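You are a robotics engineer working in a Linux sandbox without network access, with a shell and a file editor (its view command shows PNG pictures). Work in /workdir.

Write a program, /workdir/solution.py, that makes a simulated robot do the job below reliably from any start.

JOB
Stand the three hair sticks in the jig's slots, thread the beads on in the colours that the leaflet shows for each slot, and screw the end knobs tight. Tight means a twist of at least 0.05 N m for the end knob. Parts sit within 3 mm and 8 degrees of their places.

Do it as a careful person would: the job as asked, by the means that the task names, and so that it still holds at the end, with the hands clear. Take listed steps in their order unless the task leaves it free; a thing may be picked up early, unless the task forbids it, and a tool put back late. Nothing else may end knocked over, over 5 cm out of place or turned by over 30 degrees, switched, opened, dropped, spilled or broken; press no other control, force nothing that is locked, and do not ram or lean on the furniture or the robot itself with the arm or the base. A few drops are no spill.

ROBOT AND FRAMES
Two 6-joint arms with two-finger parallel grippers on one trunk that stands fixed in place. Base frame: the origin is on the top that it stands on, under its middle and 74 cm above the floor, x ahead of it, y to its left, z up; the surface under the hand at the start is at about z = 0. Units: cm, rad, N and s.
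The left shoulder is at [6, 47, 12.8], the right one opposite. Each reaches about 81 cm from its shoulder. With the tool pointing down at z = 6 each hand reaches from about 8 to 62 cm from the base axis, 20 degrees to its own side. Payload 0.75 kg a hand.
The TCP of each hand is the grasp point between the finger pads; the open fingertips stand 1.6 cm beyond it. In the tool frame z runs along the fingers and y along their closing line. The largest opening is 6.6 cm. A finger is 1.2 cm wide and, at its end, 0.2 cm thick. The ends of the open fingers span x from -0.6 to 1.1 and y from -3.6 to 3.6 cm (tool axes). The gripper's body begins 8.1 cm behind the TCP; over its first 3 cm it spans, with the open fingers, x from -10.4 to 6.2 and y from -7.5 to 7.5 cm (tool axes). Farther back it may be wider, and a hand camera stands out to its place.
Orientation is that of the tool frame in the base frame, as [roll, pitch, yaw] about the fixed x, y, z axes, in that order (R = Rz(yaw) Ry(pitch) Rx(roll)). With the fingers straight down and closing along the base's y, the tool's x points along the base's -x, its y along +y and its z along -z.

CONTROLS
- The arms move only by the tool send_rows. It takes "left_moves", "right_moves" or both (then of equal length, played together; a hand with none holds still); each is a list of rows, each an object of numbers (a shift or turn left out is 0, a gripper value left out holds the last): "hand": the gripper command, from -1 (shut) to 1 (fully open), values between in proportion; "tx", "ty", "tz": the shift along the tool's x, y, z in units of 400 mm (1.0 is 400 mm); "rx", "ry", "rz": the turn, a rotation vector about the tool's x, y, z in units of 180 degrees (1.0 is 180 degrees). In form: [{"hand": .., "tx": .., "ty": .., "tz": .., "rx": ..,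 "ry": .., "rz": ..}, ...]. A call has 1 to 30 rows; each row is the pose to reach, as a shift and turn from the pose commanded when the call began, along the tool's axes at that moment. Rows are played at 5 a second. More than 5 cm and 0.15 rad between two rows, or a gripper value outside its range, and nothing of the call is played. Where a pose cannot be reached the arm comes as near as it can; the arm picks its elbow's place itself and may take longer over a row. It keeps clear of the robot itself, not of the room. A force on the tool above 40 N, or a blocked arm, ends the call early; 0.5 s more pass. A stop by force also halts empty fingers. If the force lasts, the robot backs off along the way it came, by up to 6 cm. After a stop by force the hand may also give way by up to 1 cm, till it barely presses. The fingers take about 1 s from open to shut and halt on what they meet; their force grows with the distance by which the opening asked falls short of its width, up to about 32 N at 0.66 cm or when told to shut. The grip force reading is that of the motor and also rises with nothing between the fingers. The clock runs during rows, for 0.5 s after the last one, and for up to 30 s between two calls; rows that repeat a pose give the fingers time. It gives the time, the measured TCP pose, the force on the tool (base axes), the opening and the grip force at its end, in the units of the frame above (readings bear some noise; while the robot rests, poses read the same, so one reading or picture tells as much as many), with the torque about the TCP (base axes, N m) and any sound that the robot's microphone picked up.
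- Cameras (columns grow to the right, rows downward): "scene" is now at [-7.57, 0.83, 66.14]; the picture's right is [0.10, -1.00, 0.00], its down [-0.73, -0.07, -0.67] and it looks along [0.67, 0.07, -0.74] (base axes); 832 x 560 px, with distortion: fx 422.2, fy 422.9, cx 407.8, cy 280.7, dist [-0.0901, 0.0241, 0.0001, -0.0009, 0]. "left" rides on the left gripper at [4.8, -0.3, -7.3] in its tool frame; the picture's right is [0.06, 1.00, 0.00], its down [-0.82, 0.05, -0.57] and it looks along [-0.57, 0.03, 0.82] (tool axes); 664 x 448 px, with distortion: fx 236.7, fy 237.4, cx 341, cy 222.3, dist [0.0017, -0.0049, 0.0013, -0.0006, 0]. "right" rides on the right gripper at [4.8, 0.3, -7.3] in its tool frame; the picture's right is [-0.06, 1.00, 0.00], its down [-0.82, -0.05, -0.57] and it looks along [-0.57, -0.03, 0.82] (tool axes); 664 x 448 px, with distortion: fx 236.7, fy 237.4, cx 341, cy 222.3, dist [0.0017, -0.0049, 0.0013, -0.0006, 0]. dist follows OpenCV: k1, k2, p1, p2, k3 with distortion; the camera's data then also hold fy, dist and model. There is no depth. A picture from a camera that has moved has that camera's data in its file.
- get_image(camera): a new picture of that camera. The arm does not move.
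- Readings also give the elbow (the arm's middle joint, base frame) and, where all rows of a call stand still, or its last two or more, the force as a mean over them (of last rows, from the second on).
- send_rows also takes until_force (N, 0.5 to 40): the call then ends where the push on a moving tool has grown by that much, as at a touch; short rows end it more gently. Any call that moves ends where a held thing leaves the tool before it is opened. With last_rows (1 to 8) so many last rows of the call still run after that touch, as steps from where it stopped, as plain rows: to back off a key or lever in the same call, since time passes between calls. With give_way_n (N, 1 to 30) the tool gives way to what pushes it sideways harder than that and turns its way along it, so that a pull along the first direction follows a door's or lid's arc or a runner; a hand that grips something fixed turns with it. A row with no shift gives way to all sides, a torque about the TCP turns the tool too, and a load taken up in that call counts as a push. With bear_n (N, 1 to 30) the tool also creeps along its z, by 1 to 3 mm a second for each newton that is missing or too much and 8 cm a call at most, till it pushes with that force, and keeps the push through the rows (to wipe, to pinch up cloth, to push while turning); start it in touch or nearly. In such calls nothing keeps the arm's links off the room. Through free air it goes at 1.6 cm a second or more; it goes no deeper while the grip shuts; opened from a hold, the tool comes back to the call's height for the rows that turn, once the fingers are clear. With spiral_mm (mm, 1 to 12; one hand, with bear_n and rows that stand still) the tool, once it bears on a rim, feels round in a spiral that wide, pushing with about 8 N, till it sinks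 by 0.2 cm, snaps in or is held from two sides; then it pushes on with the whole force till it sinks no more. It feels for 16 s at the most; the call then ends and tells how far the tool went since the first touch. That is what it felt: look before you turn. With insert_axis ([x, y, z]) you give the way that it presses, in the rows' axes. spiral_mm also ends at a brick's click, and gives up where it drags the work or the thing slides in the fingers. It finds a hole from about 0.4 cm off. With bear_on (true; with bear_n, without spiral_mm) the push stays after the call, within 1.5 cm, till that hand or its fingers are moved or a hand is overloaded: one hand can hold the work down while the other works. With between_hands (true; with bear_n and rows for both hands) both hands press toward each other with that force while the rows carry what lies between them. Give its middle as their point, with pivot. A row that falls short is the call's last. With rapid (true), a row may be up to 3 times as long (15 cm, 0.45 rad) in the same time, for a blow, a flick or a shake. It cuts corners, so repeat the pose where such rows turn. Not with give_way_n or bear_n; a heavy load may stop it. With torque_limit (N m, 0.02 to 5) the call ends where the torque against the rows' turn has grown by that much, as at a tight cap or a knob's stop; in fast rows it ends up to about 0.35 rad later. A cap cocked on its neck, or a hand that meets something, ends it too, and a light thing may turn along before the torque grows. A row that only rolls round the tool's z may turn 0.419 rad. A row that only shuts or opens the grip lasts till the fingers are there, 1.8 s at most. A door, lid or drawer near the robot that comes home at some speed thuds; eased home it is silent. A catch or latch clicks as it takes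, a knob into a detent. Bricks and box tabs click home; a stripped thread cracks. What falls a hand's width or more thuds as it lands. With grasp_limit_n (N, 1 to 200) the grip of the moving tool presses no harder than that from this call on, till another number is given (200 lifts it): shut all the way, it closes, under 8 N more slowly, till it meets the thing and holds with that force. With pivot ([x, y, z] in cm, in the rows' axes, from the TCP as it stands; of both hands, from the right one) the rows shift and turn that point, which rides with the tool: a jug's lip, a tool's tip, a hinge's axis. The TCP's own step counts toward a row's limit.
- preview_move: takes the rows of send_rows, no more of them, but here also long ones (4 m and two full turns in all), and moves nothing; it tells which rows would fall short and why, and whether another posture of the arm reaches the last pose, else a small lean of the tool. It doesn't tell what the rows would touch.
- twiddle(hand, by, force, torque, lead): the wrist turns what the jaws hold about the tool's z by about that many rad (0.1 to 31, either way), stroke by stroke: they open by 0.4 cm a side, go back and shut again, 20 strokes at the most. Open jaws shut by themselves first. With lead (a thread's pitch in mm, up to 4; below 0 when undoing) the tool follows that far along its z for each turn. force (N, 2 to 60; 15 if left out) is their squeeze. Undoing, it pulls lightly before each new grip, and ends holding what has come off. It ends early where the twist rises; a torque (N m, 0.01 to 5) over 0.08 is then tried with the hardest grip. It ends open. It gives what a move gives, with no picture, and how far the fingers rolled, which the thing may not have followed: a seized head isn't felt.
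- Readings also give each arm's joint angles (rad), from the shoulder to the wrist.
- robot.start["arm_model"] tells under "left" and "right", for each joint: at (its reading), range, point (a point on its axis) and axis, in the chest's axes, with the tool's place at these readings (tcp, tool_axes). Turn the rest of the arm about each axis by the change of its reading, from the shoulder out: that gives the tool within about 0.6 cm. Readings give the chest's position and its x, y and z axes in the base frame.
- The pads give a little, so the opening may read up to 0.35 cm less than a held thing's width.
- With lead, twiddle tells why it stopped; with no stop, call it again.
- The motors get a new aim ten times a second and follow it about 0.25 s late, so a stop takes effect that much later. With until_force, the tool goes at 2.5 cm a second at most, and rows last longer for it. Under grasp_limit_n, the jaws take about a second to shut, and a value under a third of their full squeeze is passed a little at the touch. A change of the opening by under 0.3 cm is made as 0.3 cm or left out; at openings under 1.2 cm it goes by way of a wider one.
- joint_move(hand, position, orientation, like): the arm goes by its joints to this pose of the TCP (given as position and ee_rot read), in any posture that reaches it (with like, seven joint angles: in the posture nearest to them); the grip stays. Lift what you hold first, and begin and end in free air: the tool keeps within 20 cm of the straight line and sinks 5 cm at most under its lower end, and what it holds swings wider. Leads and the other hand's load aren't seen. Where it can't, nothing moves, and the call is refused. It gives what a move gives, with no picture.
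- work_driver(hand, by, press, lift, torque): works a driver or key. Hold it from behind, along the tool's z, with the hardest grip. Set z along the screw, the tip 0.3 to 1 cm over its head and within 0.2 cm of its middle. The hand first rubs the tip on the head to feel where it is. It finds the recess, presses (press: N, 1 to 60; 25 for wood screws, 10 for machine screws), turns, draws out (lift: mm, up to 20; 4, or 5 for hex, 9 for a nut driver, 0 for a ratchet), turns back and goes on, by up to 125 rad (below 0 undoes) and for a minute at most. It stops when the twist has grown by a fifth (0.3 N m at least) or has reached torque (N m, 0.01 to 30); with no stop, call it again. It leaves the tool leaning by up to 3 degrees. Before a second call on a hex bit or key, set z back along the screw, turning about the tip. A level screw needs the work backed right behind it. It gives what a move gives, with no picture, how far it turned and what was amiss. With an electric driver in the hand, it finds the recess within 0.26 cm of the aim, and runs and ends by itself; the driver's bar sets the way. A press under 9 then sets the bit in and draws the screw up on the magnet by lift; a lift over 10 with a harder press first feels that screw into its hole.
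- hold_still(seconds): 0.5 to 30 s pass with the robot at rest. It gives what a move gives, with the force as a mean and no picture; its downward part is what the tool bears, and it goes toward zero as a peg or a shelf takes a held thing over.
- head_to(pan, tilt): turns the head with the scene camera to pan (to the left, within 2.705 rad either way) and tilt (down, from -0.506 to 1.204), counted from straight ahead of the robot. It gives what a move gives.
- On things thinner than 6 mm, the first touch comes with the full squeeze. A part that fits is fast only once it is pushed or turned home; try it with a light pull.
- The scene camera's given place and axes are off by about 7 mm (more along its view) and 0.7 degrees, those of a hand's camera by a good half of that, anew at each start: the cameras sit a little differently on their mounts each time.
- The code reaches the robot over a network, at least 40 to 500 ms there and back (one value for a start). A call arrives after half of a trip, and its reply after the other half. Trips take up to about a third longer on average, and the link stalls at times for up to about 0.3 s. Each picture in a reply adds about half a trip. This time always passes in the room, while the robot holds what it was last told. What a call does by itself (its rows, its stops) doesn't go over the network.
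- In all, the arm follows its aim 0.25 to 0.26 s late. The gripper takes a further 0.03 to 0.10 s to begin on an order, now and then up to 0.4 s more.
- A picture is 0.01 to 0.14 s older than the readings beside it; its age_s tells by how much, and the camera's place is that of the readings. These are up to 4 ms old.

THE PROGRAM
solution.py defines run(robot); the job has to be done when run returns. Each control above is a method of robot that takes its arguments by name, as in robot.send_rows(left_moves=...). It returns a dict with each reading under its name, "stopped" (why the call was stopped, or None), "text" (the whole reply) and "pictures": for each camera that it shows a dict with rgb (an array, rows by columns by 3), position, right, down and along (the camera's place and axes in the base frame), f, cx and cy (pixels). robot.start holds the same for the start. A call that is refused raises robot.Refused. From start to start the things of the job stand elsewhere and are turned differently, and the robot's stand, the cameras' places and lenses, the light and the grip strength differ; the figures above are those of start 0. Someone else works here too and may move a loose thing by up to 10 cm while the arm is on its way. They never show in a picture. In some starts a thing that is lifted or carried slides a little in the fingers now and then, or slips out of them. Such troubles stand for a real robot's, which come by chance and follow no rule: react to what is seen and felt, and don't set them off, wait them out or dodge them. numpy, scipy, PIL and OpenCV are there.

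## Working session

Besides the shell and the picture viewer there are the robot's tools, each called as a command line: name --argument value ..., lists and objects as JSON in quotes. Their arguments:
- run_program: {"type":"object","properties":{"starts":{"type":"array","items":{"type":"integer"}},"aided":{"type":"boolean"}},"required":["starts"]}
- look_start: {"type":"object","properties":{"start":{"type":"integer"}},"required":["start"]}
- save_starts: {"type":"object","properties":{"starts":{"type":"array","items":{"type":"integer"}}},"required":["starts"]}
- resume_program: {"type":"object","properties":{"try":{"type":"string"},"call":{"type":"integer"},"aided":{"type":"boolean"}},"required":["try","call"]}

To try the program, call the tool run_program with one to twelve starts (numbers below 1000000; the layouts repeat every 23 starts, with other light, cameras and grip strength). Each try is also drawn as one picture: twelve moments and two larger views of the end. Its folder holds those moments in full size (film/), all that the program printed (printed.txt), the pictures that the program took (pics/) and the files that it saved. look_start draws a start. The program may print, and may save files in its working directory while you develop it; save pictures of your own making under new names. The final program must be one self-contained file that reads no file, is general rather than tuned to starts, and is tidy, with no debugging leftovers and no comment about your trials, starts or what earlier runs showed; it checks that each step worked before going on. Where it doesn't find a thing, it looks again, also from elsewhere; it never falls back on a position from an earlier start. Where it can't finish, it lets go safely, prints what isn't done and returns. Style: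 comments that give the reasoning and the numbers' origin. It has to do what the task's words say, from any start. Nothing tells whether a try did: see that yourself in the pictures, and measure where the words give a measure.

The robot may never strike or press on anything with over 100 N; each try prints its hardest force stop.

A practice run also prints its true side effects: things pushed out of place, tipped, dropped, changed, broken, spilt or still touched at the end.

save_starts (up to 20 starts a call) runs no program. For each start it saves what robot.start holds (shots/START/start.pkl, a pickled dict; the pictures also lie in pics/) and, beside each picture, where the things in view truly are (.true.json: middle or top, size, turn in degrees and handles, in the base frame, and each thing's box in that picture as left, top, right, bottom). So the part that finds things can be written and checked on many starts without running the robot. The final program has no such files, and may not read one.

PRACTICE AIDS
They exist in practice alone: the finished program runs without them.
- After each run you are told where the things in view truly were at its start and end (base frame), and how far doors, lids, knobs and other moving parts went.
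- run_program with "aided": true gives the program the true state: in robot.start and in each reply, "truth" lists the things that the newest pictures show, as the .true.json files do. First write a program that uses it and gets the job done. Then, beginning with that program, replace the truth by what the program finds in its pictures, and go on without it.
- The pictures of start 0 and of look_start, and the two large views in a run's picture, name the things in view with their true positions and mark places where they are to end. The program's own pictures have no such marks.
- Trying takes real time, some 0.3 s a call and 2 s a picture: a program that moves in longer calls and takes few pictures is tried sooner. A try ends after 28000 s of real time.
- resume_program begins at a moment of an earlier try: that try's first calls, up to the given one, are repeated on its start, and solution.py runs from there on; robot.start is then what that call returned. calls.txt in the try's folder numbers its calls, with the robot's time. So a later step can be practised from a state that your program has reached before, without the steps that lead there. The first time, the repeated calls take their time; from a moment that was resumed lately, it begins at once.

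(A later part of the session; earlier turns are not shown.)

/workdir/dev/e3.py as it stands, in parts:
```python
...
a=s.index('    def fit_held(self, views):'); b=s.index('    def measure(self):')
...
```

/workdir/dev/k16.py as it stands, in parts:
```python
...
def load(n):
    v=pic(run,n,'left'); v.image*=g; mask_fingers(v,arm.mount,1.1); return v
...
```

View /workdir/v/a.png

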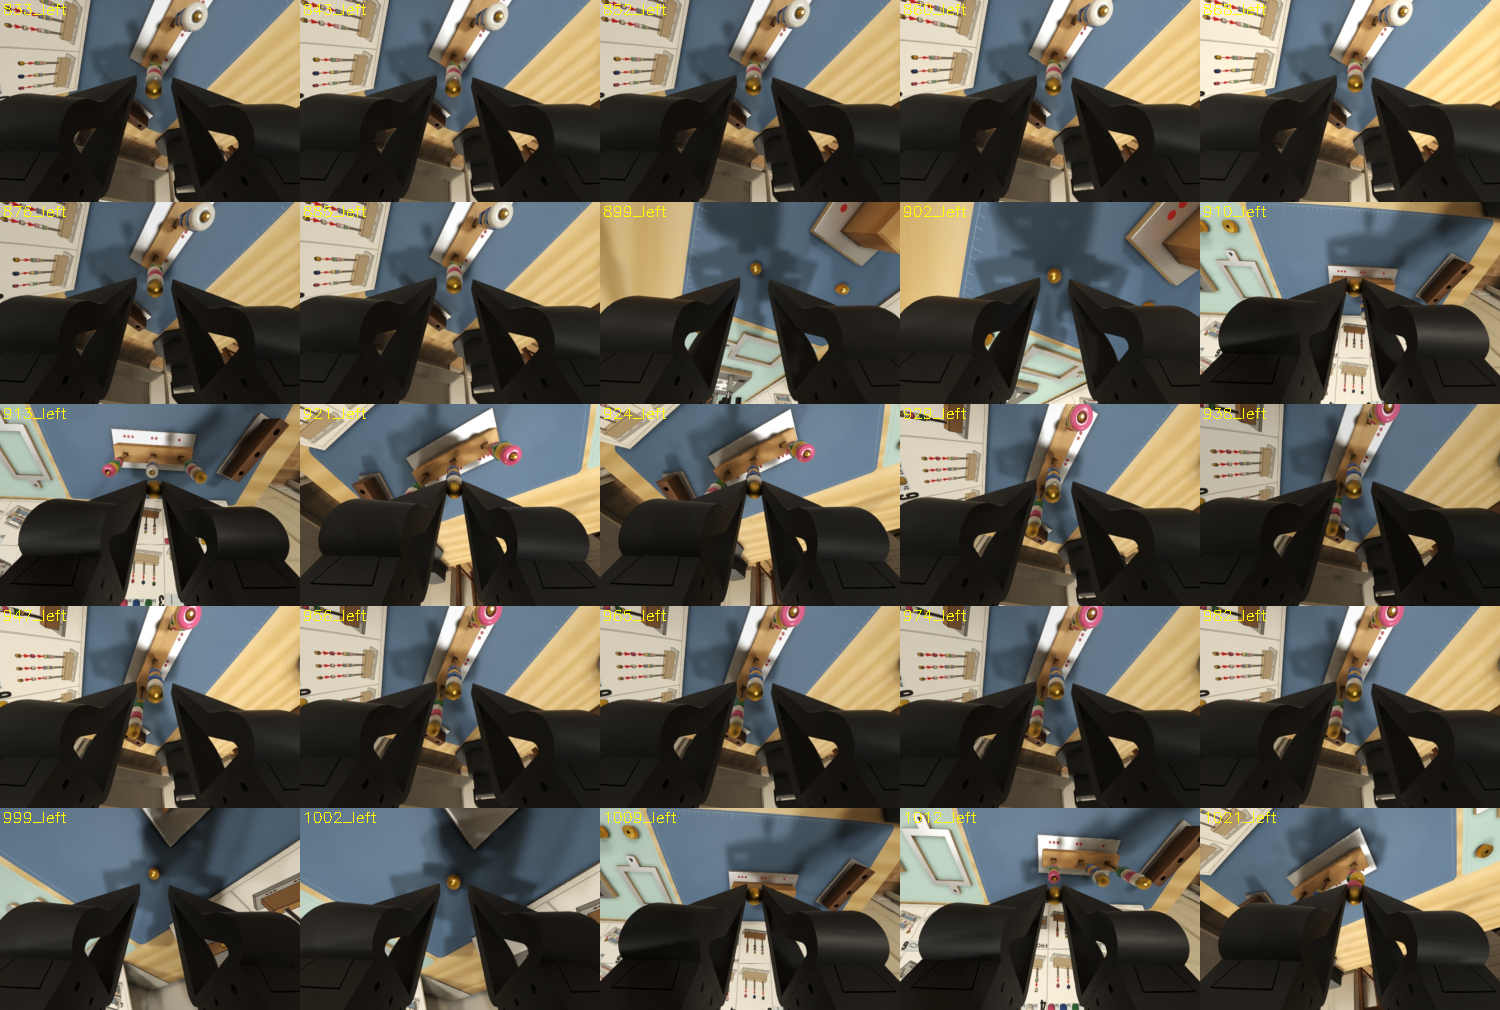

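View /workdir/runs/068_start199/film.png

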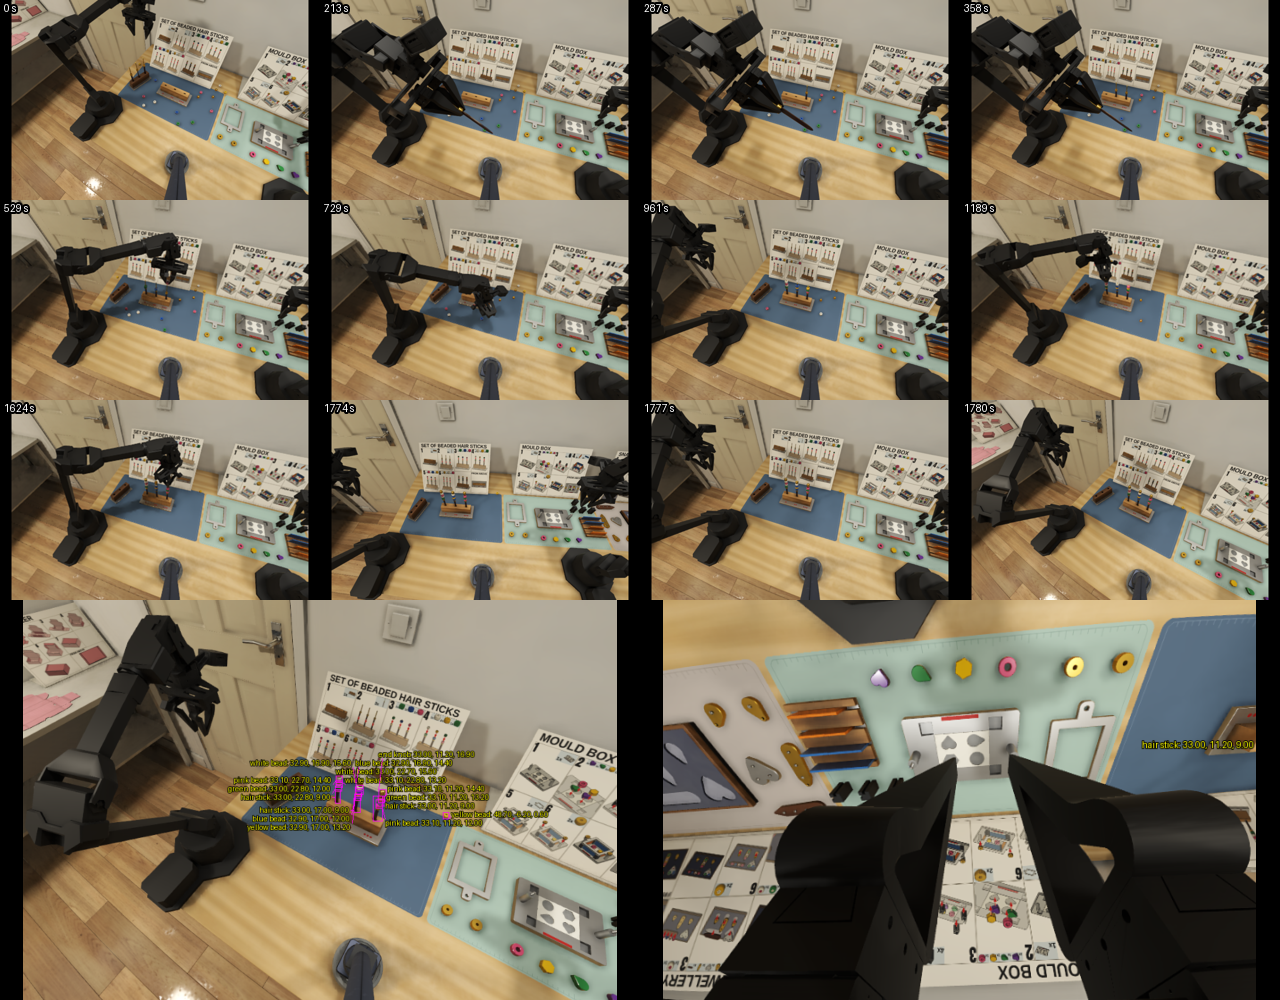

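```bash
cd /workdir; python - <<'E'
import cv2,numpy as np
ns=[982,1012,1021,1023,1028,1036,1046,1055,1063,1071,1080,1096,1099]
ims=[]
for n in ns:
    im=cv2.imread(f'runs/068_start199/pics/{n}_left.png')
    c=im[0:260,230:490]
    c=cv2.resize(c,(390,390),interpolation=cv2.INTER_CUBIC)
    cv2.putText(c,str(n),(2,18),0,.7,(0,255,255),2); ims.append(c)
while len(ims)%5: ims.append(np.zeros_like(ims[0]))
cv2.imwrite('v/a.png',np.vstack([np.hstack(ims[k:k+5]) for k in range(0,len(ims),5)]))
E
ls runs/068_start199/pics | grep png | sort -n | tail -25 | tr '\n' ' '
```

```text
1080_left.png 1096_left.png 1099_left.png 1102_left.png 1105_left.png 1115_left.png 1122_left.png 1129_left.png 1132_left.png 1136_left.png 1139_left.png 1142_left.png 1145_left.png 1148_left.png 1151_left.png 1154_left.png 1157_scene.png 1159_scene.png 1161_scene.png 1163_scene.png 1165_scene.png 1167_scene.png 1169_scene.png 1171_scene.png 1173_scene.png 
```

View /workdir/v/a.png

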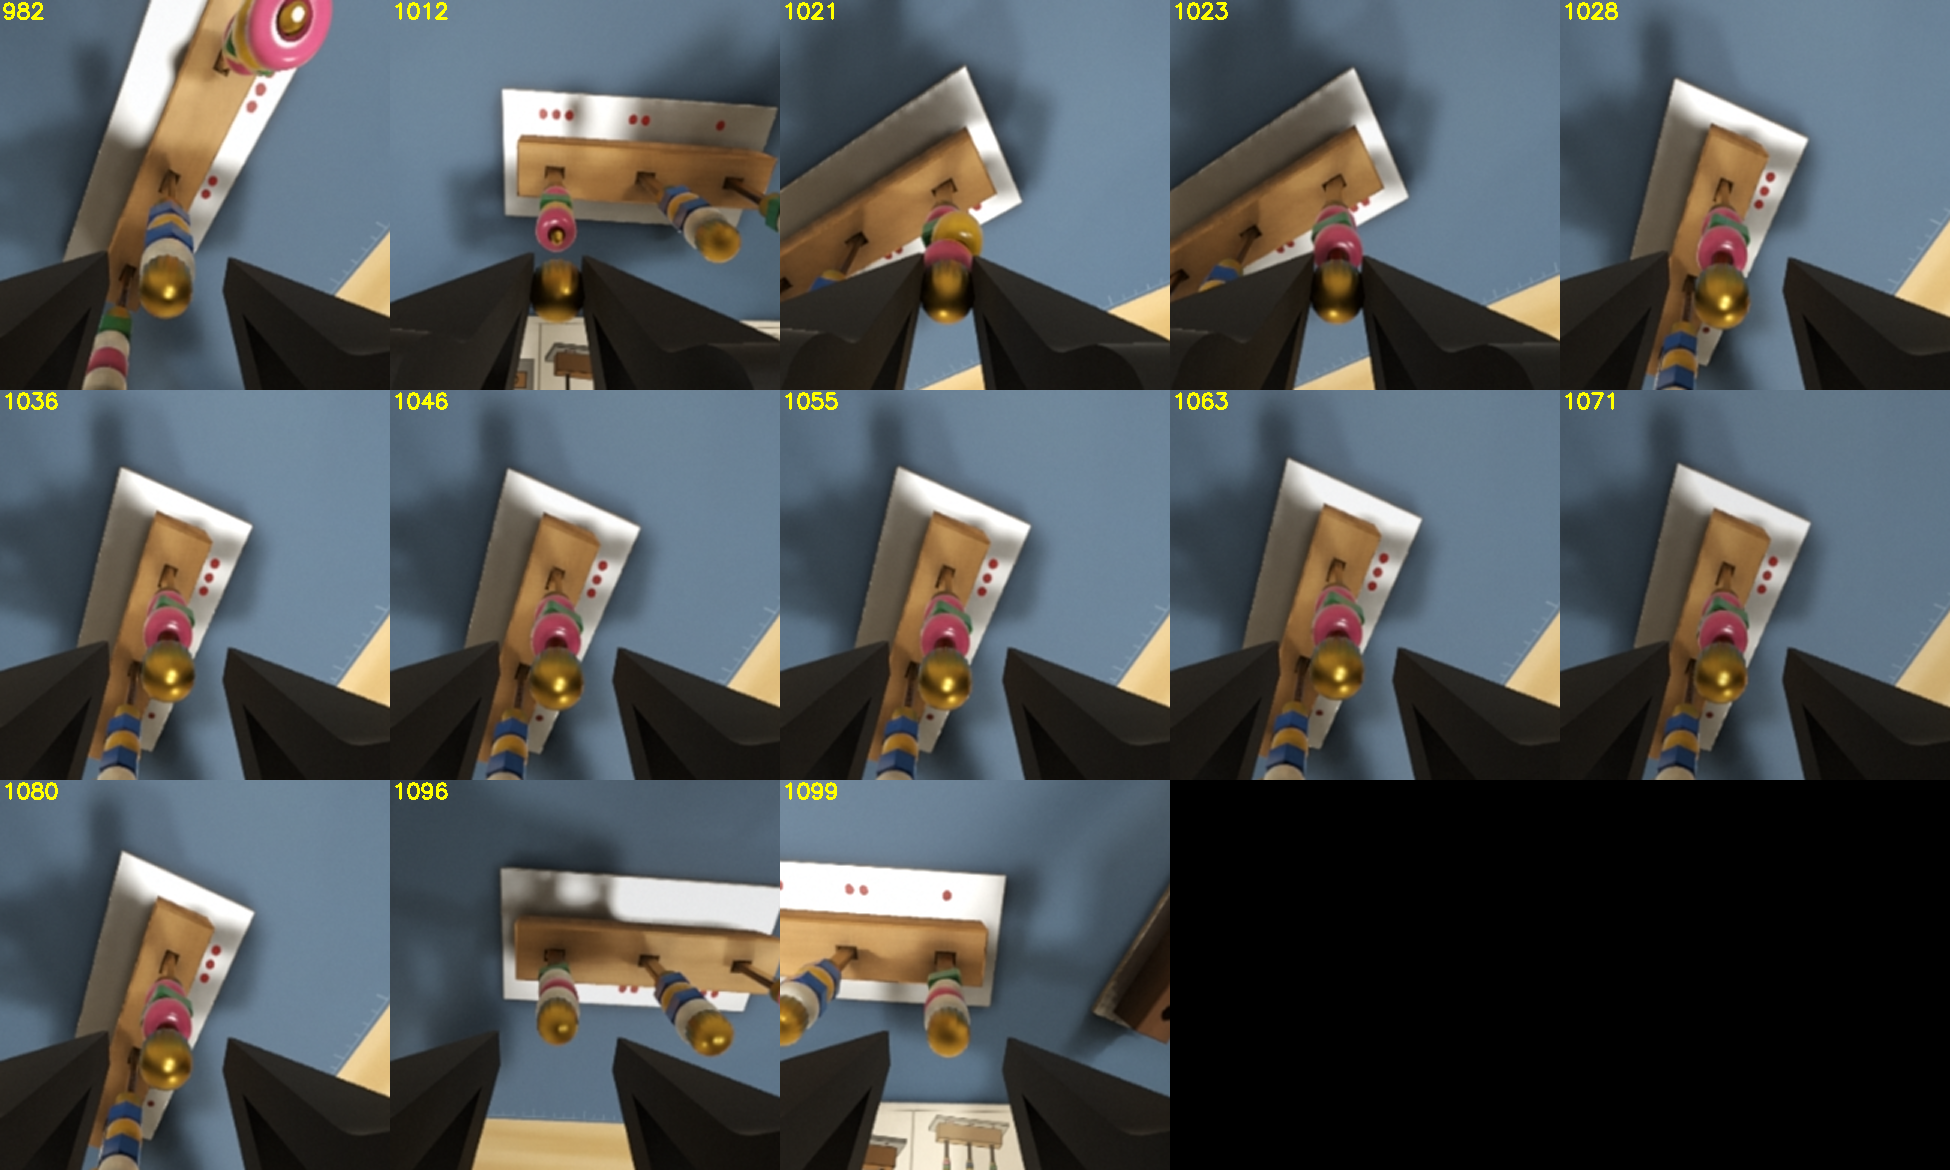

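```bash
cd /workdir; ls src; wc -l src/*; grep -n "def " src/s9*knob* src/s8* 2>/dev/null | head -60
```

```text
s1_geom.py
s2_view.py
s3_arm.py
s4_models.py
s4b_find.py
s5_calib.py
s6_room.py
s7_job.py
s7b_leaflet.py
s8_sticks.py
s8b_fallen.py
s9_parts.py
s9b_pins.py
s9z_run.py
   112 src/s1_geom.py
   137 src/s2_view.py
   200 src/s3_arm.py
   274 src/s4_models.py
    80 src/s4b_find.py
    85 src/s5_calib.py
   137 src/s6_room.py
   207 src/s7_job.py
    57 src/s7b_leaflet.py
   259 src/s8_sticks.py
   204 src/s8b_fallen.py
   374 src/s9_parts.py
   277 src/s9b_pins.py
   141 src/s9z_run.py
  2544 total
src/s8_sticks.py:8:def stick_points(spot, radius=0.3, top=16.4):
src/s8_sticks.py:12:def stick_line(stick):
src/s8_sticks.py:16:def find_collar(view, stick, reach):
src/s8_sticks.py:27:def find_point(views, mount, held):
src/s8_sticks.py:31:    def evidence(pixels, normals):
src/s8_sticks.py:49:def blade_width(view, stick):
src/s8_sticks.py:69:    def __init__(self, bench):
src/s8_sticks.py:74:    def find(self, view):
src/s8_sticks.py:86:    def sight(self, stick, reach):
src/s8_sticks.py:97:    def hold(self, held):
src/s8_sticks.py:101:    def release(self):
src/s8_sticks.py:105:    def pick(self, slot):
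src/s8_sticks.py:114:        def above(height):
src/s8_sticks.py:142:    def find_turn(self):
src/s8_sticks.py:163:    def fit_held(self, views):
src/s8_sticks.py:167:        def fit_from(start):
src/s8_sticks.py:186:    def has_shifted(self):
src/s8_sticks.py:193:    def measure(self):
src/s8_sticks.py:202:    def insert(self, slot):
src/s8_sticks.py:211:        def at(height, aside=0.0):
src/s8_sticks.py:240:    def is_standing(self, slot):
src/s8_sticks.py:252:    def stand(self, slot):
src/s8b_fallen.py:5:def find_lying(view, tall_things, area):
src/s8b_fallen.py:31:def triangulate(eyes, collars, ways):
src/s8b_fallen.py:43:def find_hole(view, mouth):
src/s8b_fallen.py:56:    def __init__(self, sticks):
src/s8b_fallen.py:59:    def locate(self):
src/s8b_fallen.py:83:    def grasp(stick, along, flip, tilt):
src/s8b_fallen.py:88:    def gap(self, tools, without=()):
src/s8b_fallen.py:92:    def turn_over(self, held):
src/s8b_fallen.py:96:        def room_at(frame):
src/s8b_fallen.py:105:    def plan(self, stick, final):
src/s8b_fallen.py:118:    def take(self, stick):
src/s8b_fallen.py:140:    def lay_down(self):
src/s8b_fallen.py:160:    def put_back(self, frame):
src/s8b_fallen.py:166:        def at(height):
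src/s8b_fallen.py:191:    def to_rack(self):
```

```bash
cd /workdir; cat src/s9b_pins.py
```

```text
# ---------------------------------------------------------------- beads and knobs on the sticks

BEAD_FLOOR = 10.2       # along a stick, where the lowest bead rests on the collar
STROKE = 2.8            # the last joint turns by 3.05 either way; turning down tightens
KNOB_GRIP = SEAT + BEAD_FLOOR + LAYERS * BEAD + 0.42 + FINGERTIP       # the fingertips stay clear of the beads
PLAY = 0.8              # a pin's lean in its slot (0.4) and the arm's error together


def leant(stick, point):
    """The stick leant about its foot to pass through a point."""
    return pose(swing(stick[:3, 2], point - stick[:3, 3]) @ stick[:3, :3], stick[:3, 3])


def find_topmost(view, part):
    """Shifts the topmost part on a pin on to its outline and its colour. None if it is not there."""
    shifts = level_shifts(PLAY, 0.03)
    moves = (view.project(part.place + shifts) - view.project(part.place))[:, None]
    # A bead's sides mirror the jig and the pin hides the far part of its top.
    facing = heading(inverse(part.frame) @ view.camera[:, 3])
    face = np.vstack([ring(0.52, 0.6, 12, facing)[np.arange(-4, 5)], ring(0.7, 0.4, 12, facing)[np.arange(-3, 4)]])
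    colour = likeness(tones(sample(view.image, view.project(apply(part.frame, face)) + moves)), part.kind).mean(1)
    # Without its colour no outline scores above 0.3; the white plate and the brass pin lend theirs some.
    best, frame = 0.48 if part.kind in ("white", "knob") else 0.33, None
    edges = solid_edges([part.outline], spacing=1.5)
    for yaw in np.radians(range(0, 360 // (part.sides or 24), 15)):
        _, pixels, normals = edges(view, inverse(view.camera) @ part.frame @ flat(0, 0, yaw))
        score = contrast(view, pixels + moves, normals).mean(1) * (0.3 + colour) if len(pixels) > 12 else colour * 0
        if score.max() > best:
            best, frame = score.max(), moved(part.frame, shifts[score.argmax()]) @ flat(0, 0, yaw)
    note("topmost", part.kind, best, None if frame is None else frame[:3, 3] - part.place)
    if frame is None:
        return None
    return Fit(edges, [(view, view.camera)], frame, [0.05, 0.05, 0.05, 0.02, 0.02, 0.1], (2, 1.5)).frame[:3, 3]


def find_tip(view, stick, reach):
    """Where a standing stick's pin ends, and a score to 0.6: its brass is yellower than what is round it."""
    frame, tip = inverse(view.camera) @ stick, apply(stick, (0, 0, STICK_LENGTH))
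    _, pixels, normals = solid_edges([BRASS_WORK[0]], spacing=0.5, held=True)(view, frame)
    onward = normals @ unit(view.project(tip) - view.project(tip - UP))
    end, sides, shifts = onward > 0.5, np.abs(onward) < 0.3, level_shifts(reach, 0.02)
    trials = pixels + (view.project(tip + shifts) - view.project(tip))[:, None]
    yellow = np.float32(np.clip(view.image @ [0.5, 0.5, -1], -40, 80) / 120)
    score = (sample(yellow, trials - 1.3 * normals) - sample(yellow, trials + 1.3 * normals)) @ (
        end / end.sum() + sides / sides.sum()) / 2
    return tip + shifts[score.argmax()], score.max()


class Pins:
    """Threads beads on the standing sticks and screws the knobs on, all with the left hand."""

    def __init__(self, bench, picker, pattern):
        self.bench, self.arm, self.picker = bench, bench.left, picker
        self.kinds = [beads + ["knob"] for beads in pattern]
        self.turned = [0.0, 0.0, 0.0]       # how far each knob was turned on its thread

    def seated(self, slot):
        return self.bench.jig @ flat(0, SLOTS[slot], 0, SEAT)

    def part_on(self, slot, layer):
        """A part in its place. A knob starts 0.4 above the beads and comes down on them in about 38 rad."""
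        gap = 0.4 * max(0, 1 - self.turned[slot] / 38) if layer == LAYERS else 0
        return Part(self.kinds[slot][layer], moved(self.seated(slot), (BEAD_FLOOR + BEAD * (layer + 0.5) + gap) * UP))

    def look_down(self, slot, yaw=0.0):
        bench, arm, stick = self.bench, self.arm, self.seated(slot)
        bench.travel(arm, pointing_down(apply(stick, (0, 0, STICK_LENGTH + 4.5)), heading(stick[:, 0]) + yaw), 3.0)
        return bench.look(arm)

    def is_on(self, slot, layer):
        """Glare can hide a colour from one side, so a no takes two looks."""
        return any(find_topmost(self.look_down(slot, yaw), self.part_on(slot, layer)) is not None for yaw in (0, -0.8))

    def is_strung(self, view, slot):
        """Whether the head sees a stick's four colours in their order; its aim is good to about 1 cm."""
        stick = self.seated(slot)
        facing = heading(inverse(stick) @ view.camera[:, 3])
        wall = apply(stick, [ring(0.75, BEAD_FLOOR + BEAD * (layer + 0.5), 1, facing)[0] for layer in range(LAYERS)])
        seen = tones(sample(view.image, view.project(wall[:, None] + level_shifts(1.5, 0.1))))
        score = np.min([likeness(tone, kind) for tone, kind in zip(seen, self.kinds[slot])], 0).max()
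        note("strung", slot, score)
        return score > 0.3

    def over_pin(self, stick, height):
        """The tool pose that holds the part's foot on the pin's line, height above its tip."""
        part = self.picker.held
        level = pointing_down((0, 0, 0), heading(self.bench.jig[:, 0]))[:3, :3]
        rotation = swing(level @ part.frame[:3, 2], stick[:3, 2]) @ level
        return pose(rotation, apply(stick, (0, 0, STICK_LENGTH + height)) - rotation @ apply(part.frame, (0, 0, -0.6)))

    def hover(self, stick):
        self.arm.reach(self.over_pin(stick, 0.45), (0.06, 0.06, 0.2), 0.4, tries=10)

    def aim(self, slot, layer):
        """Brings the part just over the pin, which leans a little in its slot. Returns the stick's pose.

        Part and pin are seen in one picture, so the camera's and the arm's errors mostly cancel.
        A blue bead fades into the mat, so the part is first seen against the jig."""
        bench, arm, stick = self.bench, self.arm, self.seated(slot)
        bench.travel(arm, moved(self.over_pin(stick, 4), bench.jig[:3, :3] @ (-8.5, np.copysign(2.9, -SLOTS[slot]), 0)))
        views = [bench.look(arm)]
        bench.travel(arm, self.over_pin(stick, 4.5))
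        arm.reach(self.over_pin(stick, 4), 0.2)
        views.append(bench.look(arm))
        if not self.picker.sight_held(arm, views):
            raise Trouble("the part was not made out in the hand")
        # From the third bead on the tip is seen against the bead below, and a yellow one hides it.
        # That bead sits within 0.15 of the pin's line, though.
        below = find_topmost(views[-1], self.part_on(slot, layer - 1)) if layer > 1 else None
        if below is None:
            tip, score = find_tip(views[-1], stick, PLAY)
            if score < 0.15 or layer > 2:
                raise Trouble(f"the pin in slot {slot + 1} was not made out")
        else:
            tip, score = find_tip(views[-1], leant(stick, below), 0.15)
            if score < 0.2:
                tip = apply(leant(stick, below), (0, 0, STICK_LENGTH))
        note("pin", score, apply(inverse(stick), tip))
        stick = leant(stick, tip)
        arm.go(self.over_pin(stick, 1.5), speed=0.6)
        self.hover(stick)
        return stick

    def thread(self, slot, layer):
        """Slides the held bead down to just over its seat and lets go.

        If the pin holds it up, the soft arm lags its command, or the bead slides up the fingers at about 6 N."""
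        bench, arm = self.bench, self.arm
        stick = self.aim(slot, layer)
        for height in [-0.55, -0.9] + [-1.4 - BEAD * k for k in range(LAYERS - layer)]:
            arm.go(self.over_pin(stick, height), speed=0.4, free=False)
            lag = -arm.miss(self.over_pin(stick, height))[2]
            note("  down", height, arm.miss(self.over_pin(stick, height)), arm.reply["left_force"][2])
            if lag > (0.35 if height > -2 else 0.6) or arm.is_held_up():
                raise Trouble("the bead did not slide down the pin")
        clear = self.over_pin(stick, 2.9)
        self.picker.release(arm, 2.8)
        arm.go(clear, speed=1.5)
        bench.room.things["stood", slot] = stick_points(stick[:3, 3], 0.8, 16.7)

    def has_caught(self, slot):
        """Lifts the knob by a bead's height and back. If it is on the thread, the beads stay put in the picture.

        Only a clear no counts, for drawing away a knob that has caught would pull the stick out."""
        bench, arm = self.bench, self.arm
        before, rest = bench.look(arm), arm.tool()
        arm.go(moved(rest, BEAD * UP), speed=0.4, free=False)
        after = bench.look(arm)
        stick = leant(self.seated(slot), apply(rest, self.picker.held.place))
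        facing = heading(inverse(stick) @ before.camera[:, 3])
        wall = apply(stick, np.vstack([ring(0.75, z, 16, facing)[[-1, 0, 1]] for z in np.arange(9.5, 14.6, 0.1)]))
        colours = sample(before.image, before.project(wall))
        risen, stayed = (norm(sample(after.image, view.project(wall)) - colours).mean() for view in (before, after))
        note("follow", risen, stayed)
        if stayed < risen / 2:
            return False
        arm.go(rest, speed=0.4, free=False)
        return True

    def start_knob(self, slot):
        """Presses the knob on the thread and turns it for one stroke.

        The thread takes it from about 0.2 off. Pressed while farther off, it rides on the pin's tip and then
        snaps on with a jolt that shakes the beads, so it has to touch down well centred first."""
        arm = self.arm
        arm.grip(0, grasp_limit_n=200)
        stick = self.aim(slot, LAYERS)
        for attempt in range(5):
            if attempt:
                self.hover(stick)
            arm.go(self.over_pin(stick, -0.05), speed=0.25, free=False)
            note("touch", arm.miss(self.over_pin(stick, -0.05)))
            if norm(arm.miss(self.over_pin(stick, -0.05))[:2]) < 0.12:
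                break
        arm.go(self.over_pin(stick, -0.45), speed=0.25, free=False)
        note("pressed", arm.miss(self.over_pin(stick, -0.45)), arm.reply["left_force"])
        start, caught = arm.q[5], True
        try:
            arm.roll(-STROKE, 0.25, torque_limit=0.05)
            self.turned[slot] = start - arm.q[5]
            arm.relax()
            caught = self.has_caught(slot)
        finally:
            if caught:
                self.picker.release(arm, 3.2)
        if not caught:
            raise Trouble("the knob did not catch the thread")

    def take_knob(self, slot, raised):
        """Shuts the fingers on a knob that is on its pin, with the wrist turned back for a stroke."""
        bench, arm, knob = self.bench, self.arm, self.part_on(slot, LAYERS)
        level = KNOB_GRIP + raised
        if norm(arm.tool()[:3, 3] - knob.place) > 2:
            bench.travel(arm, pointing_down(knob.place + 4.5 * UP), 3.2)
            arm.go(pointing_down(np.r_[knob.place[:2], level]), speed=0.8)
        arm.grip(3.2)
        arm.roll(STROKE, 0.4)
        place = find_topmost(bench.look(arm), knob)
        if place is None:
            raise Trouble("the knob was not made out on its pin")
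        tool = pointing_down(np.r_[place[:2], level], heading(arm.tool()[:, 1]) - np.pi / 2)
        arm.reach(tool @ pose(position=(-0.05, 0, 0)), (0.08, 0.15, 0.12), 0.3)
        arm.grip(0, grasp_limit_n=200)
        note("regrip", arm.miss(tool), arm.width, arm.squeeze)
        arm.relax()

    def tighten(self, slot):
        """Strokes till the twist rises, then slow turns well past the 0.05 N m asked.

        Strong fingers slip at about 0.13 N m and weak ones at 0.08, so the twist is eased till they hold it."""
        arm, raised, twist = self.arm, 0.0, 0.09
        self.bench.room.things["stood", slot] = stick_points(self.seated(slot)[:3, 3], 0.8, 18.1)
        try:
            for _ in range(16):
                self.take_knob(slot, raised)
                if not arm.holds(1.27):     # wider than a squeezed knob: the fingers are on the top bead
                    raised += 0.15 * (arm.width > 1)
                    continue
                start = arm.q[5]
                free = arm.roll(1 - STROKE, 0.22, torque_limit=0.04) and arm.roll(-STROKE, 0.1, torque_limit=0.04)
                self.turned[slot] += start - arm.q[5]
                note("stroke", free, self.turned[slot], arm.width, arm.reply["left_ft_torque"][2])
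                if not free and arm.q[5] > 1 - STROKE:
                    if self.snug(twist):
                        return
                    twist = max(twist - 0.015, 0.06)
        finally:
            arm.grip(3.2)
        raise Trouble("the knob did not come tight")

    def snug(self, twist):
        """Tight means that the twist twice ends a slow turn, and at the same angle."""
        arm, ends = self.arm, []
        for _ in range(2):
            arm.roll(min(arm.command[5] + 0.25, 2.95), 0.1)
            if arm.roll(max(arm.command[5] - 1.2, -2.95), 0.05, torque_limit=twist):
                note("snug: no stop", arm.q[5], arm.reply["left_ft_torque"][2])
                return False
            ends.append(arm.q[5])
            note("snug", arm.q[5], arm.width, arm.reply["left_ft_torque"][2])
        arm.roll(min(arm.command[5] + 0.22, 2.95), 0.1)       # back to the middle of the blade's play in its slot
        return abs(ends[0] - ends[1]) < 0.3 and arm.holds(1.27)

    def sight_knob(self, slot, yaw):
        """Where the arm sees a knob, and how far that is off its place over the slot."""
        knob, view = self.part_on(slot, LAYERS), self.look_down(slot, yaw)
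        place = find_topmost(view, knob)
        if place is None:
            raise Trouble("the knob was not made out on its pin")
        return np.array([place, (apply(self.bench.drift(view), place) - knob.place) * [1, 1, 0]])

    def straighten(self, slot, yaw, allowed):
        """Pushes a knob that is farther off than allowed over its slot. Returns whether it had to.

        Seen at a slant a knob seems about 0.1 farther off than it is; views from opposite sides tell how much."""
        bench, arm, extra = self.bench, self.arm, np.zeros(3)
        behind, seen = (self.sight_knob(slot, side) for side in (yaw + np.pi, yaw))
        bias = (seen[1] - behind[1]) / 2
        for attempt in range(7):
            place, lean = (self.sight_knob(slot, yaw) if attempt else seen) - bias
            note("lean", slot, lean, bias)
            if norm(lean) < (0.13 + 0.02 * attempt if attempt else allowed):
                return attempt > 0
            if attempt:                     # what is left after a push is the hand's own error
                extra = np.clip(extra + 0.7 * lean, -0.25, 0.25)
            tool = pointing_down(np.r_[place[:2], KNOB_GRIP], heading(bench.jig[:, 0]))
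            arm.go(back(tool, 1), speed=1)
            arm.reach(tool, 0.1, 0.4)
            arm.grip(0, grasp_limit_n=8)
            # The fingers centre the knob between them, but along their faces it stays as it was taken.
            upright = moved(tool, -lean - extra) @ pose(position=(arm.miss(tool)[0], 0, 0))
            arm.reach(upright, (0.04, 0.04, 0.2), 0.3)
            note("upright", arm.miss(upright), arm.width)
            arm.grip(3.0)
        return True
```

```bash
cd /workdir; cat src/s9z_run.py; cat src/s3_arm.py
```

```text
# ---------------------------------------------------------------- the job

class Job:
    def __init__(self, robot):
        self.robot, self.bench = robot, Bench(robot)
        self.sticks, self.stock = Sticks(self.bench), Stock(self.bench)
        self.rescue, self.picker, self.pins = Rescue(self.sticks), Picker(self.bench, self.stock), None
        # The leaflet's order: all sticks, then the beads layer by layer, then the knobs.
        self.to_do = ([("find the kit and read the leaflet", self.survey, ())]
                      + [(f"stand a stick in slot {slot + 1}", self.stand, (slot,)) for slot in (2, 1, 0)]
                      + [(f"thread bead {layer + 1} in slot {slot + 1}", self.thread, (slot, layer))
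                         for layer in range(LAYERS) for slot in range(3)]
                      + [(f"screw the knob tight in slot {slot + 1}", self.screw, (slot,)) for slot in range(3)]
                      + [("set the sticks upright in their slots", self.straighten, ()),
                         ("make sure that no bead has come off again", self.inspect, ())])

    def survey(self, attempt):
        bench = self.bench
        scene = bench.prepare(attempt)
        if not self.sticks.find(scene):
            raise Trouble("the rack was not found")
        self.stock.update([scene] + bench.calibrate(bench.left))
        note("stock", [(part.kind, part.score, part.place[:2].round()) for part in self.stock.parts])
        self.pins = Pins(bench, self.picker, read_leaflet(bench))

    def stand(self, attempt, slot):
        """A stick that has left the fingers is in its slot, or back in its hole, or has fallen.

        One that has failed twice in the same grasp goes back to the rack, to be taken afresh."""
        sticks = self.sticks
        if sticks.held is None and attempt and sticks.is_standing(slot):
            return
        ready = sticks.pick(slot) if sticks.held is None else sticks.held[2, 2] < -0.9 and attempt % 2
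        if not ready:
            self.rescue.to_rack()
            if not sticks.pick(slot):
                raise Trouble("the stick did not stay in the rack")
        elif attempt:
            sticks.measure()                # it may have slid in the fingers
        sticks.stand(slot)
        if not sticks.is_standing(slot):
            raise Trouble("the stick does not stand in its slot")

    def supply(self, attempt, kind):
        """A part that has failed twice is set down and taken afresh."""
        for arm in self.bench.arms:
            if self.picker.held and arm.holds() and (attempt % 2 == 0 or arm is self.bench.right
                                                     or self.picker.held.frame[2, 2] > -0.93):
                self.picker.put_down(arm)
        if attempt:
            self.stock.upset.add(kind)
        if not self.picker.held:
            self.picker.fetch(kind)

    def thread(self, attempt, slot, layer):
        if attempt and not self.picker.held and self.pins.is_on(slot, layer):
            return
        self.supply(attempt, self.pins.kinds[slot][layer])
        self.pins.thread(slot, layer)
        if not self.pins.is_on(slot, layer):
            raise Trouble("the bead is not on the stick")

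    def screw(self, attempt, slot):
        if not (attempt and not self.picker.held and self.pins.is_on(slot, LAYERS)):
            self.supply(attempt, "knob")
            self.pins.start_knob(slot)
        self.pins.tighten(slot)
        self.draw_back()

    def straighten(self, attempt):
        """Leaning in its slot a stick would put its knob up to 0.5 off its place; 0.3 is allowed.

        One that stands balanced may tip again later, so rounds go on till one finds nothing to do."""
        yaw = 0.2 * attempt                 # glare on a knob changes with the side it is seen from
        for allowed in (0.13, 0.21, 0.23, 0.25, 0.27):
            if not any([self.pins.straighten(slot, yaw, allowed) for slot in range(3)]):
                return
        raise Trouble("a stick keeps leaning")

    def inspect(self, attempt):
        view = self.bench.overview(*HEAD_AIMS[attempt % 3])
        for slot in range(3):
            if not self.pins.is_strung(view, slot):
                raise Trouble(f"the stick in slot {slot + 1} does not show its four colours")

    def draw_back(self):
        """Straight up is clear everywhere, also with a bead on its pin or a stick in its slot."""
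        bench = self.bench
        if not any(arm.holds() for arm in bench.arms):
            self.picker.held = self.sticks.held = None
            bench.load = ()
        for arm in bench.arms:
            height = arm.tool()[2, 3]
            if height < 21.5:
                arm.follow(bench.room.lift(arm, arm.q, 22 if height > 9 else height + 5), speed=1.5, free=False)

    def work(self):
        """A step that fails is tried again from a safe height, and takes up from how things then are."""
        while self.to_do:
            what, step, arguments = self.to_do[0]
            note("==", what, self.bench.left.reply["time_s"], checkpoint(self))
            for attempt in range(9):
                try:
                    if attempt:
                        self.draw_back()
                    step(attempt, *arguments)
                    break
                except Lost:
                    raise
                except (*MISHAPS, self.robot.Refused) as trouble:
                    print(f"While trying to {what}: {trouble}.")
                    note("TROUBLE", trouble, "" if isinstance(trouble, Trouble) else traceback.format_exc())
            else:
                raise Trouble(f"could not {what}")
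            self.to_do.pop(0)

    def let_go(self):
        """Whatever is still in a hand goes back to the rack or the table."""
        self.draw_back()
        if self.sticks.held is not None:
            self.rescue.to_rack()
        for arm in self.bench.arms:
            if self.picker.held and arm.holds():
                self.picker.put_down(arm)

    def clear_hands(self):
        self.draw_back()
        for arm in self.bench.arms:
            self.bench.park(arm)


def run(robot):
    job = Job(robot)
    for stage in (job.work, job.let_go, job.clear_hands):
        try:
            stage()
        except (*MISHAPS, robot.Refused) as trouble:
            print(f"Gave up: {trouble}.")
    print("Not done: " + "; ".join(what for what, _, _ in job.to_do) if job.to_do else "The job is done.")


# ---------------------------------------------------------------- the arms

JOINTS = [0, 1, 3, 4, 5, 6]     # of the seven readings the third is a joint with no range
FULL_OPENING = 6.6
WRIST_TO_TCP = 20.1             # from the arm model
LEAST_ELBOW = 0.6               # the elbow is straight at 0.2; nearer to that, poses get touchy
LEAST_WRIST = 0.4               # likewise the wrist, which is straight at 0


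class Arm:
    """One arm, driven in joint space so that friction and zero errors can be allowed for."""

    def __init__(self, robot, side):
        self.robot, self.side = robot, side
        model, chest = robot.start["arm_model"][side], np.array(robot.start["chest position"])
        self.model_angles = np.array(model["at"])[JOINTS]
        self.limits = np.array(model["range"])[JOINTS]
        self.points = np.array(model["point"])[JOINTS] + chest
        self.axes = unit(np.array(model["axis"])[JOINTS])
        self.model_tool = pose(Rotation.from_matrix(np.transpose(model["tool_axes"])).as_matrix(),
                               np.array(model["tcp"]) + chest)
        self.shoulder = self.points[1]
        self.zero = np.zeros(6)             # true joint angle minus its reading
        self.shift = np.zeros(3)            # the arm's place relative to where the head saw the jig
        self.mount = np.eye(4)              # the hand camera in the tool frame
        # Each joint rests short of its command by  offset + friction * (sign of its last motion).
        # Both are tracked by a Kalman filter; the first guesses are typical readings, in mrad.
        self.lag = np.array([[0, 0, 0, 0, 0, 0], [3, 11, 8.5, 10, 3.5, 3]]).T / 1000
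        self.lag_cov = np.array([np.diag(v) ** 2 for v in zip([3, 10, 10, 4, 5, 3], [1.5, 4, 3, 4, 2, 1.5])]) / 1e6
        self.read(robot.start)
        self.command, self.in_step = self.q.copy(), False

    # -- kinematics

    def chain(self, q):
        """Joint axes, points on them, and the tool's pose at the true angles q."""
        rotation, shift, axes, points = np.eye(3), np.zeros(3), np.empty((6, 3)), np.empty((6, 3))
        for i in range(6):
            axes[i], points[i] = rotation @ self.axes[i], rotation @ self.points[i] + shift
            step = turn(axes[i] * (q[i] - self.model_angles[i]))
            rotation, shift = step @ rotation, step @ (shift - points[i]) + points[i]
        return axes, points, pose(rotation, shift) @ self.model_tool

    def invert(self, goal, q):
        """Damped Newton steps from q; a turn of 1 rad counts as 20 cm."""
        for _ in range(30):
            axes, points, tool = self.chain(q)
            error = np.r_[goal[:3, 3] - tool[:3, 3], 20 * turn_vector(goal[:3, :3] @ tool[:3, :3].T)]
            if norm(error) < 1e-3:
                return q, True
            jacobian = np.vstack([np.cross(axes, tool[:3, 3] - points).T, 20 * axes.T])
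            step = np.linalg.solve(jacobian.T @ jacobian + 0.01 * np.eye(6), jacobian.T @ error)
            q = q + step * min(1, 0.4 / np.abs(step).max())
        return q, False

    def tool(self, q=None):
        return moved(self.chain((self.q if q is None else q) + self.zero)[2], self.shift)

    def solve(self, goal, near=None, least_elbow=LEAST_ELBOW):
        """The readings at which the tool is truly at goal (elbow up), or None if out of reach."""
        goal = moved(goal, -self.shift)
        wrist = goal[:3, 3] - WRIST_TO_TCP * goal[:3, 2] - self.shoulder
        if not 12 < norm(wrist) < 60:
            return None
        if near is None:
            bend = 2 * np.arccos(norm(wrist) / 60.6)            # both links are 30.3 long
            lift = np.pi / 2 - np.arcsin(wrist[2] / norm(wrist)) - bend / 2
            sense = np.sign(self.axes[0, 2])                    # the arms are mirror images of each other
            near = np.array([sense * heading(wrist), lift - 0.2, bend + 0.2, 0, 0, 0])
            in_wrist = Rotation.from_matrix(self.chain(near)[2][:3, :3].T @ goal[:3, :3])
            near[3:] = in_wrist.as_euler("ZYZ") * [sense, 1, sense]
        q, found = self.invert(goal, near + self.zero)
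        q = q - self.zero
        inside = np.all(q > self.limits[:, 0] + 0.08) and np.all(q < self.limits[:, 1] - 0.08)
        return q if found and inside and q[2] > least_elbow and q[4] > LEAST_WRIST else None

    # -- talking to the robot

    def read(self, reply):
        """The pose is read more finely than the angles, so the angles are refined from it."""
        self.reply = reply
        tool = pose(Rotation.from_euler("xyz", reply[self.side + "_ee_rot"]).as_matrix(),
                    reply[self.side + "_position"])
        self.q = self.invert(tool, np.array(reply[self.side + "_joint angles"])[JOINTS])[0]
        self.width = reply[self.side + "_gripper_width"]
        self.squeeze = reply[self.side + "_grasp_force"]

    def get_in_step(self):
        """Rows count from the commanded pose, which is not reported; an absolute move fixes it."""
        self.command = self.q + self.lag[:, 0]
        tool = self.chain(self.command)[2]
        self.read(self.robot.joint_move(
            hand=self.side, position=tool[:3, 3].tolist(), like=np.insert(self.command, 2, 0).tolist(),
            orientation=Rotation.from_matrix(tool[:3, :3]).as_euler("xyz").tolist()))
        self.in_step = True

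    def send(self, commands, opening=None, **options):
        """Plays joint commands as rows, 30 to a call. Returns False if a torque_limit ended them."""
        for first in range(0, len(commands), 30):
            origin, rows = inverse(self.chain(self.command)[2]), []
            for q in commands[first:first + 30]:
                row = six_of(origin @ self.chain(q)[2]) / [40, 40, 40, np.pi, np.pi, np.pi]
                rows.append(dict(zip(("tx", "ty", "tz", "rx", "ry", "rz"), row.tolist())))
                if opening is not None:
                    rows[-1]["hand"] = float(2 * opening / FULL_OPENING - 1)
            self.read(self.robot.send_rows(**{self.side + "_moves": rows}, **options))
            self.command = q
            stopped = self.reply["stopped"]
            if stopped:                         # after a stop the measured pose is the commanded one
                self.command, self.in_step = self.q.copy(), False
                if "torque_limit" in options and "torque" in stopped:
                    return False
                raise Trouble(stopped.split(";")[0])
        return True

    def follow(self, path, speed=3.0, free=True, **options):
        """Runs through joint readings at up to speed cm a row, easing in and out.

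        In free air the lag that is left at the end trains the friction model."""
        path = np.vstack([self.q, path])
        tools = [self.tool(q) for q in path]
        steps = [six_of(inverse(a) @ b) for a, b in zip(tools, tools[1:])]
        rows = np.r_[0, np.cumsum([max(norm(s[:3]) / speed, norm(s[3:]) / min(0.11, speed / 12), 1e-6)
                                   for s in steps])]
        pace = np.ones(int(np.ceil(rows[-1])) + 1)
        pace[0], pace[-1] = 0.6, 0.4
        commands, last, run = [], self.q, np.zeros(6)
        for at in np.cumsum(pace) * rows[-1] / pace.sum():
            q = np.array([np.interp(at, rows, path[:, j]) for j in range(6)])
            run = np.where((q - last) * run > 0, run + q - last, q - last)
            commands.append(q + self.lag[:, 0] + self.lag[:, 1] * np.clip(run / 0.001, -1, 1))
            last = q
        self.send(commands + commands[-1:], **options)
        if free and np.abs(self.command - self.q - self.lag[:, 0]).max() > 0.07:        # friction makes up to 0.03
            self.command, self.in_step = self.q.copy(), False
            raise Trouble(f"the {self.side} arm fell short")
        travel = norm((self.q - path[0])[:5])
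        # The offsets come from gravity, so they drift as the posture changes, most in the big joints.
        self.lag_cov[:, 0, 0] += (np.array([5, 40, 40, 5, 20, 3]) / 1000 * travel) ** 2 + 3e-4 ** 2
        for j in range(6):
            if free and min(abs(run[j]), np.abs(self.q[j] - path[:, j]).max()) > 0.002:
                seen = np.array([1, np.sign(run[j])])
                gain = self.lag_cov[j] @ seen / (seen @ self.lag_cov[j] @ seen + 0.002 ** 2)
                self.lag[j] += gain * (self.command[j] - self.q[j] - seen @ self.lag[j])
                self.lag_cov[j] -= np.outer(gain, seen @ self.lag_cov[j])

    def straight(self, goal):
        """Joint readings along the straight line to goal, or None if it leaves the reach.

        The elbow may straighten more than plans allow, worth 0.5 cm, as a closer look can shift a goal outwards."""
        q, start, path = self.q, self.tool(), []
        six = six_of(inverse(start) @ goal)
        count = int(max(norm(six[:3]) / 1.5, norm(six[3:]) / 0.15)) + 1
        for k in range(1, count + 1):
            q = self.solve(start @ nudge(six * k / count), q, LEAST_ELBOW - 0.1)
            if q is None:
                return None
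            path.append(q)
        return path

    def go(self, goal, **options):
        path = self.straight(goal)
        if path is None:
            raise Trouble(f"the {self.side} hand cannot reach {goal[:3, 3].round(1)}")
        self.follow(path, **options)

    def miss(self, goal):
        """Where the tool is relative to goal, along goal's axes."""
        return (inverse(goal) @ self.tool())[:3, 3]

    def reach(self, goal, tolerance, speed=0.6, tries=4):
        """A move in free air that is repeated while friction leaves it short.

        Each try lands anew within about 0.1, so from the fourth on a near miss is better kept."""
        for attempt in range(tries):
            self.go(goal, speed=speed)
            if np.all(np.abs(self.miss(goal)) < np.multiply(tolerance, 1 if attempt < 3 else 1.5)):
                break

    def grip(self, opening, **options):
        self.send([self.command] * 2, opening, **options)

    def holds(self, width=None):
        """The pads give, so the opening reads up to 0.35 less than the width between them."""
        return self.squeeze > 3 and (self.width > 0.2 if width is None else -0.35 < self.width - width < 0.12)

    def is_held_up(self):
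        """Whether something bears the tool after a slow move down; friction alone then reads 2 N, at most 4."""
        return self.reply[self.side + "_force"][2] > 4.6

    def relax(self):
        """Takes the allowance for friction out of the command, so the tool presses on nothing."""
        self.send([self.q + self.lag[:, 0]] * 2)

    def roll(self, angle, step, **options):
        """Turns only the last joint, to a reading. Returns False if a torque_limit ended it."""
        angles = np.linspace(self.command[5], angle, int(abs(angle - self.command[5]) / step) + 2)
        return self.send([np.r_[self.command[:5], a] for a in np.r_[angles[1:], angle]], **options)
```

```bash
cd /workdir; cat runs/068_start199/pics/1012_left.json | head -c 900; echo; python - <<'E'
import json,glob,os
for n in (1009,1012,1021,1023,1028):
    d=json.load(open(f'runs/068_start199/pics/{n}_left.json')); print(n,{k:d[k] for k in d if k in('time_s','position','age_s')})
E
grep -n get_image runs/068_start199/calls.txt | tail -48 | tr '\n' ';'; ls dev | tr '\n' ' '; cat dev/y1.py
```

```text
{"position": [28.11, 10.73, 29.85], "right": [-0.054, 0.9985, 0.0115], "down": [0.8135, 0.0373, 0.5803], "along": [0.5791, 0.0406, -0.8142], "f": 236.7, "cx": 341.0, "cy": 222.3, "fy": 237.4, "dist": [0.0017, -0.0049, 0.0013, -0.0006, 0], "model": "radial", "age_s": 0.026}
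1009 {'position': [19.69, 13.86, 30.01], 'age_s': 0.028}
1012 {'position': [28.11, 10.73, 29.85], 'age_s': 0.026}
1021 {'position': [37.35, 8.85, 25.52], 'age_s': 0.032}
1023 {'position': [37.34, 8.86, 26.77], 'age_s': 0.026}
1028 {'position': [34.76, 6.65, 25.29], 'age_s': 0.033}
857:857 1300.9 s get_image;860:860 1304.0 s get_image;868:868 1317.1 s get_image;870:870 1318.9 s get_image;875:875 1327.0 s get_image;884:884 1348.1 s get_image;893:893 1366.5 s get_image;902:902 1384.7 s get_image;910:910 1401.9 s get_image;919:919 1420.6 s get_image;927:927 1437.6 s get_image;943:943 1465.0 s get_image;946:946 1469.0 s get_image;953:953 1479.9 s get_image;956:956 1483.2 s get_image;965:965 1497.3 s get_image;967:967 1499.1 s get_image;972:972 1507.1 s get_image;980:980 1523.9 s get_image;989:989 1542.5 s get_image;998:998 1560.9 s get_image;1006:1006 1578.2 s get_image;1014:1014 1595.2 s get_image;1023:1023 1613.1 s get_image;1038:1038 1641.2 s get_image;1041:1041 1648.9 s get_image;1044:1044 1657.1 s get_image;1047:1047 1664.8 s get_image;1057:1057 1679.0 s get_image;1064:1064 1689.9 s get_image;1071:1071 1700.4 s get_image;1074:1074 1708.1 s get_image;1077:1077 1715.9 s get_image;1080:1080 1723.6 s get_image;1083:1083 1731.3 s get_image;1086:1086 1739.0 s get_image;1089:1089 1746.8 s get_image;1092:1092 1754.5 s get_image;1095:1095 1762.2 s get_image;1098:1098 1768.0 s get_image;1100:1100 1769.5 s get_image;1102:1102 1771.1 s get_image;1104:1104 1772.6 s get_image;1106:1106 1774.0 s get_image;1108:1108 1775.7 s get_image;1110:1110 1777.1 s get_image;1112:1112 1778.6 s get_image;1114:1114 1780.2 s get_image;a1.py a2.py a3.py a4.py a5.py a6.py arm.py base.py build.py bw.pkl cal.py cs.py cs2.py d1.py d2.py d3.py d4.py e1.py e2.py e3.py e4.py ends.py f0.py f1.py f10.py f11.py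 f12.py f2.py f3.py f4.py f5.py f6.py f7.py f8.py f8b.py f9.py g1.py g2.py g3.py g4.py g5.py g6.py g7.py g8.py h1.py h2.py h3.py harness.py j1.py k10.py k11.py k12.py k13.py k14.py k15.py k16.py k17.py k18.py k19.py k20.py k21.py k9.py leaf.pkl lib.py p1.py p5.py pins.pkl pins022.pkl r1.py r10.py r11.py r2.py r3.py r9.py rec.py resume.txt sub.py t1.py t10.py t11.py t12.py t13.py t14.py t15.py t2.py t3.py t4.py t5.py t6.py t7.py t8.py t9.py thr.pkl vis.py w1.py w2.py w3.py x1.py x2.py x3.py x4.py x5.py x6.py x7.py x8.py y1.py y2.py y3.py y4.py y5.py z1.py z2.py z3.py z4.py z4b.py z5.py z6.py z7.py exec(open('/workdir/dev/harness.py').read())
_run=run
def run(robot):
    open('code.py','w').write(''.join(open(f).read() for f in sorted(glob.glob('/workdir/src/s*.py'))))
    harness(robot,_run)
```

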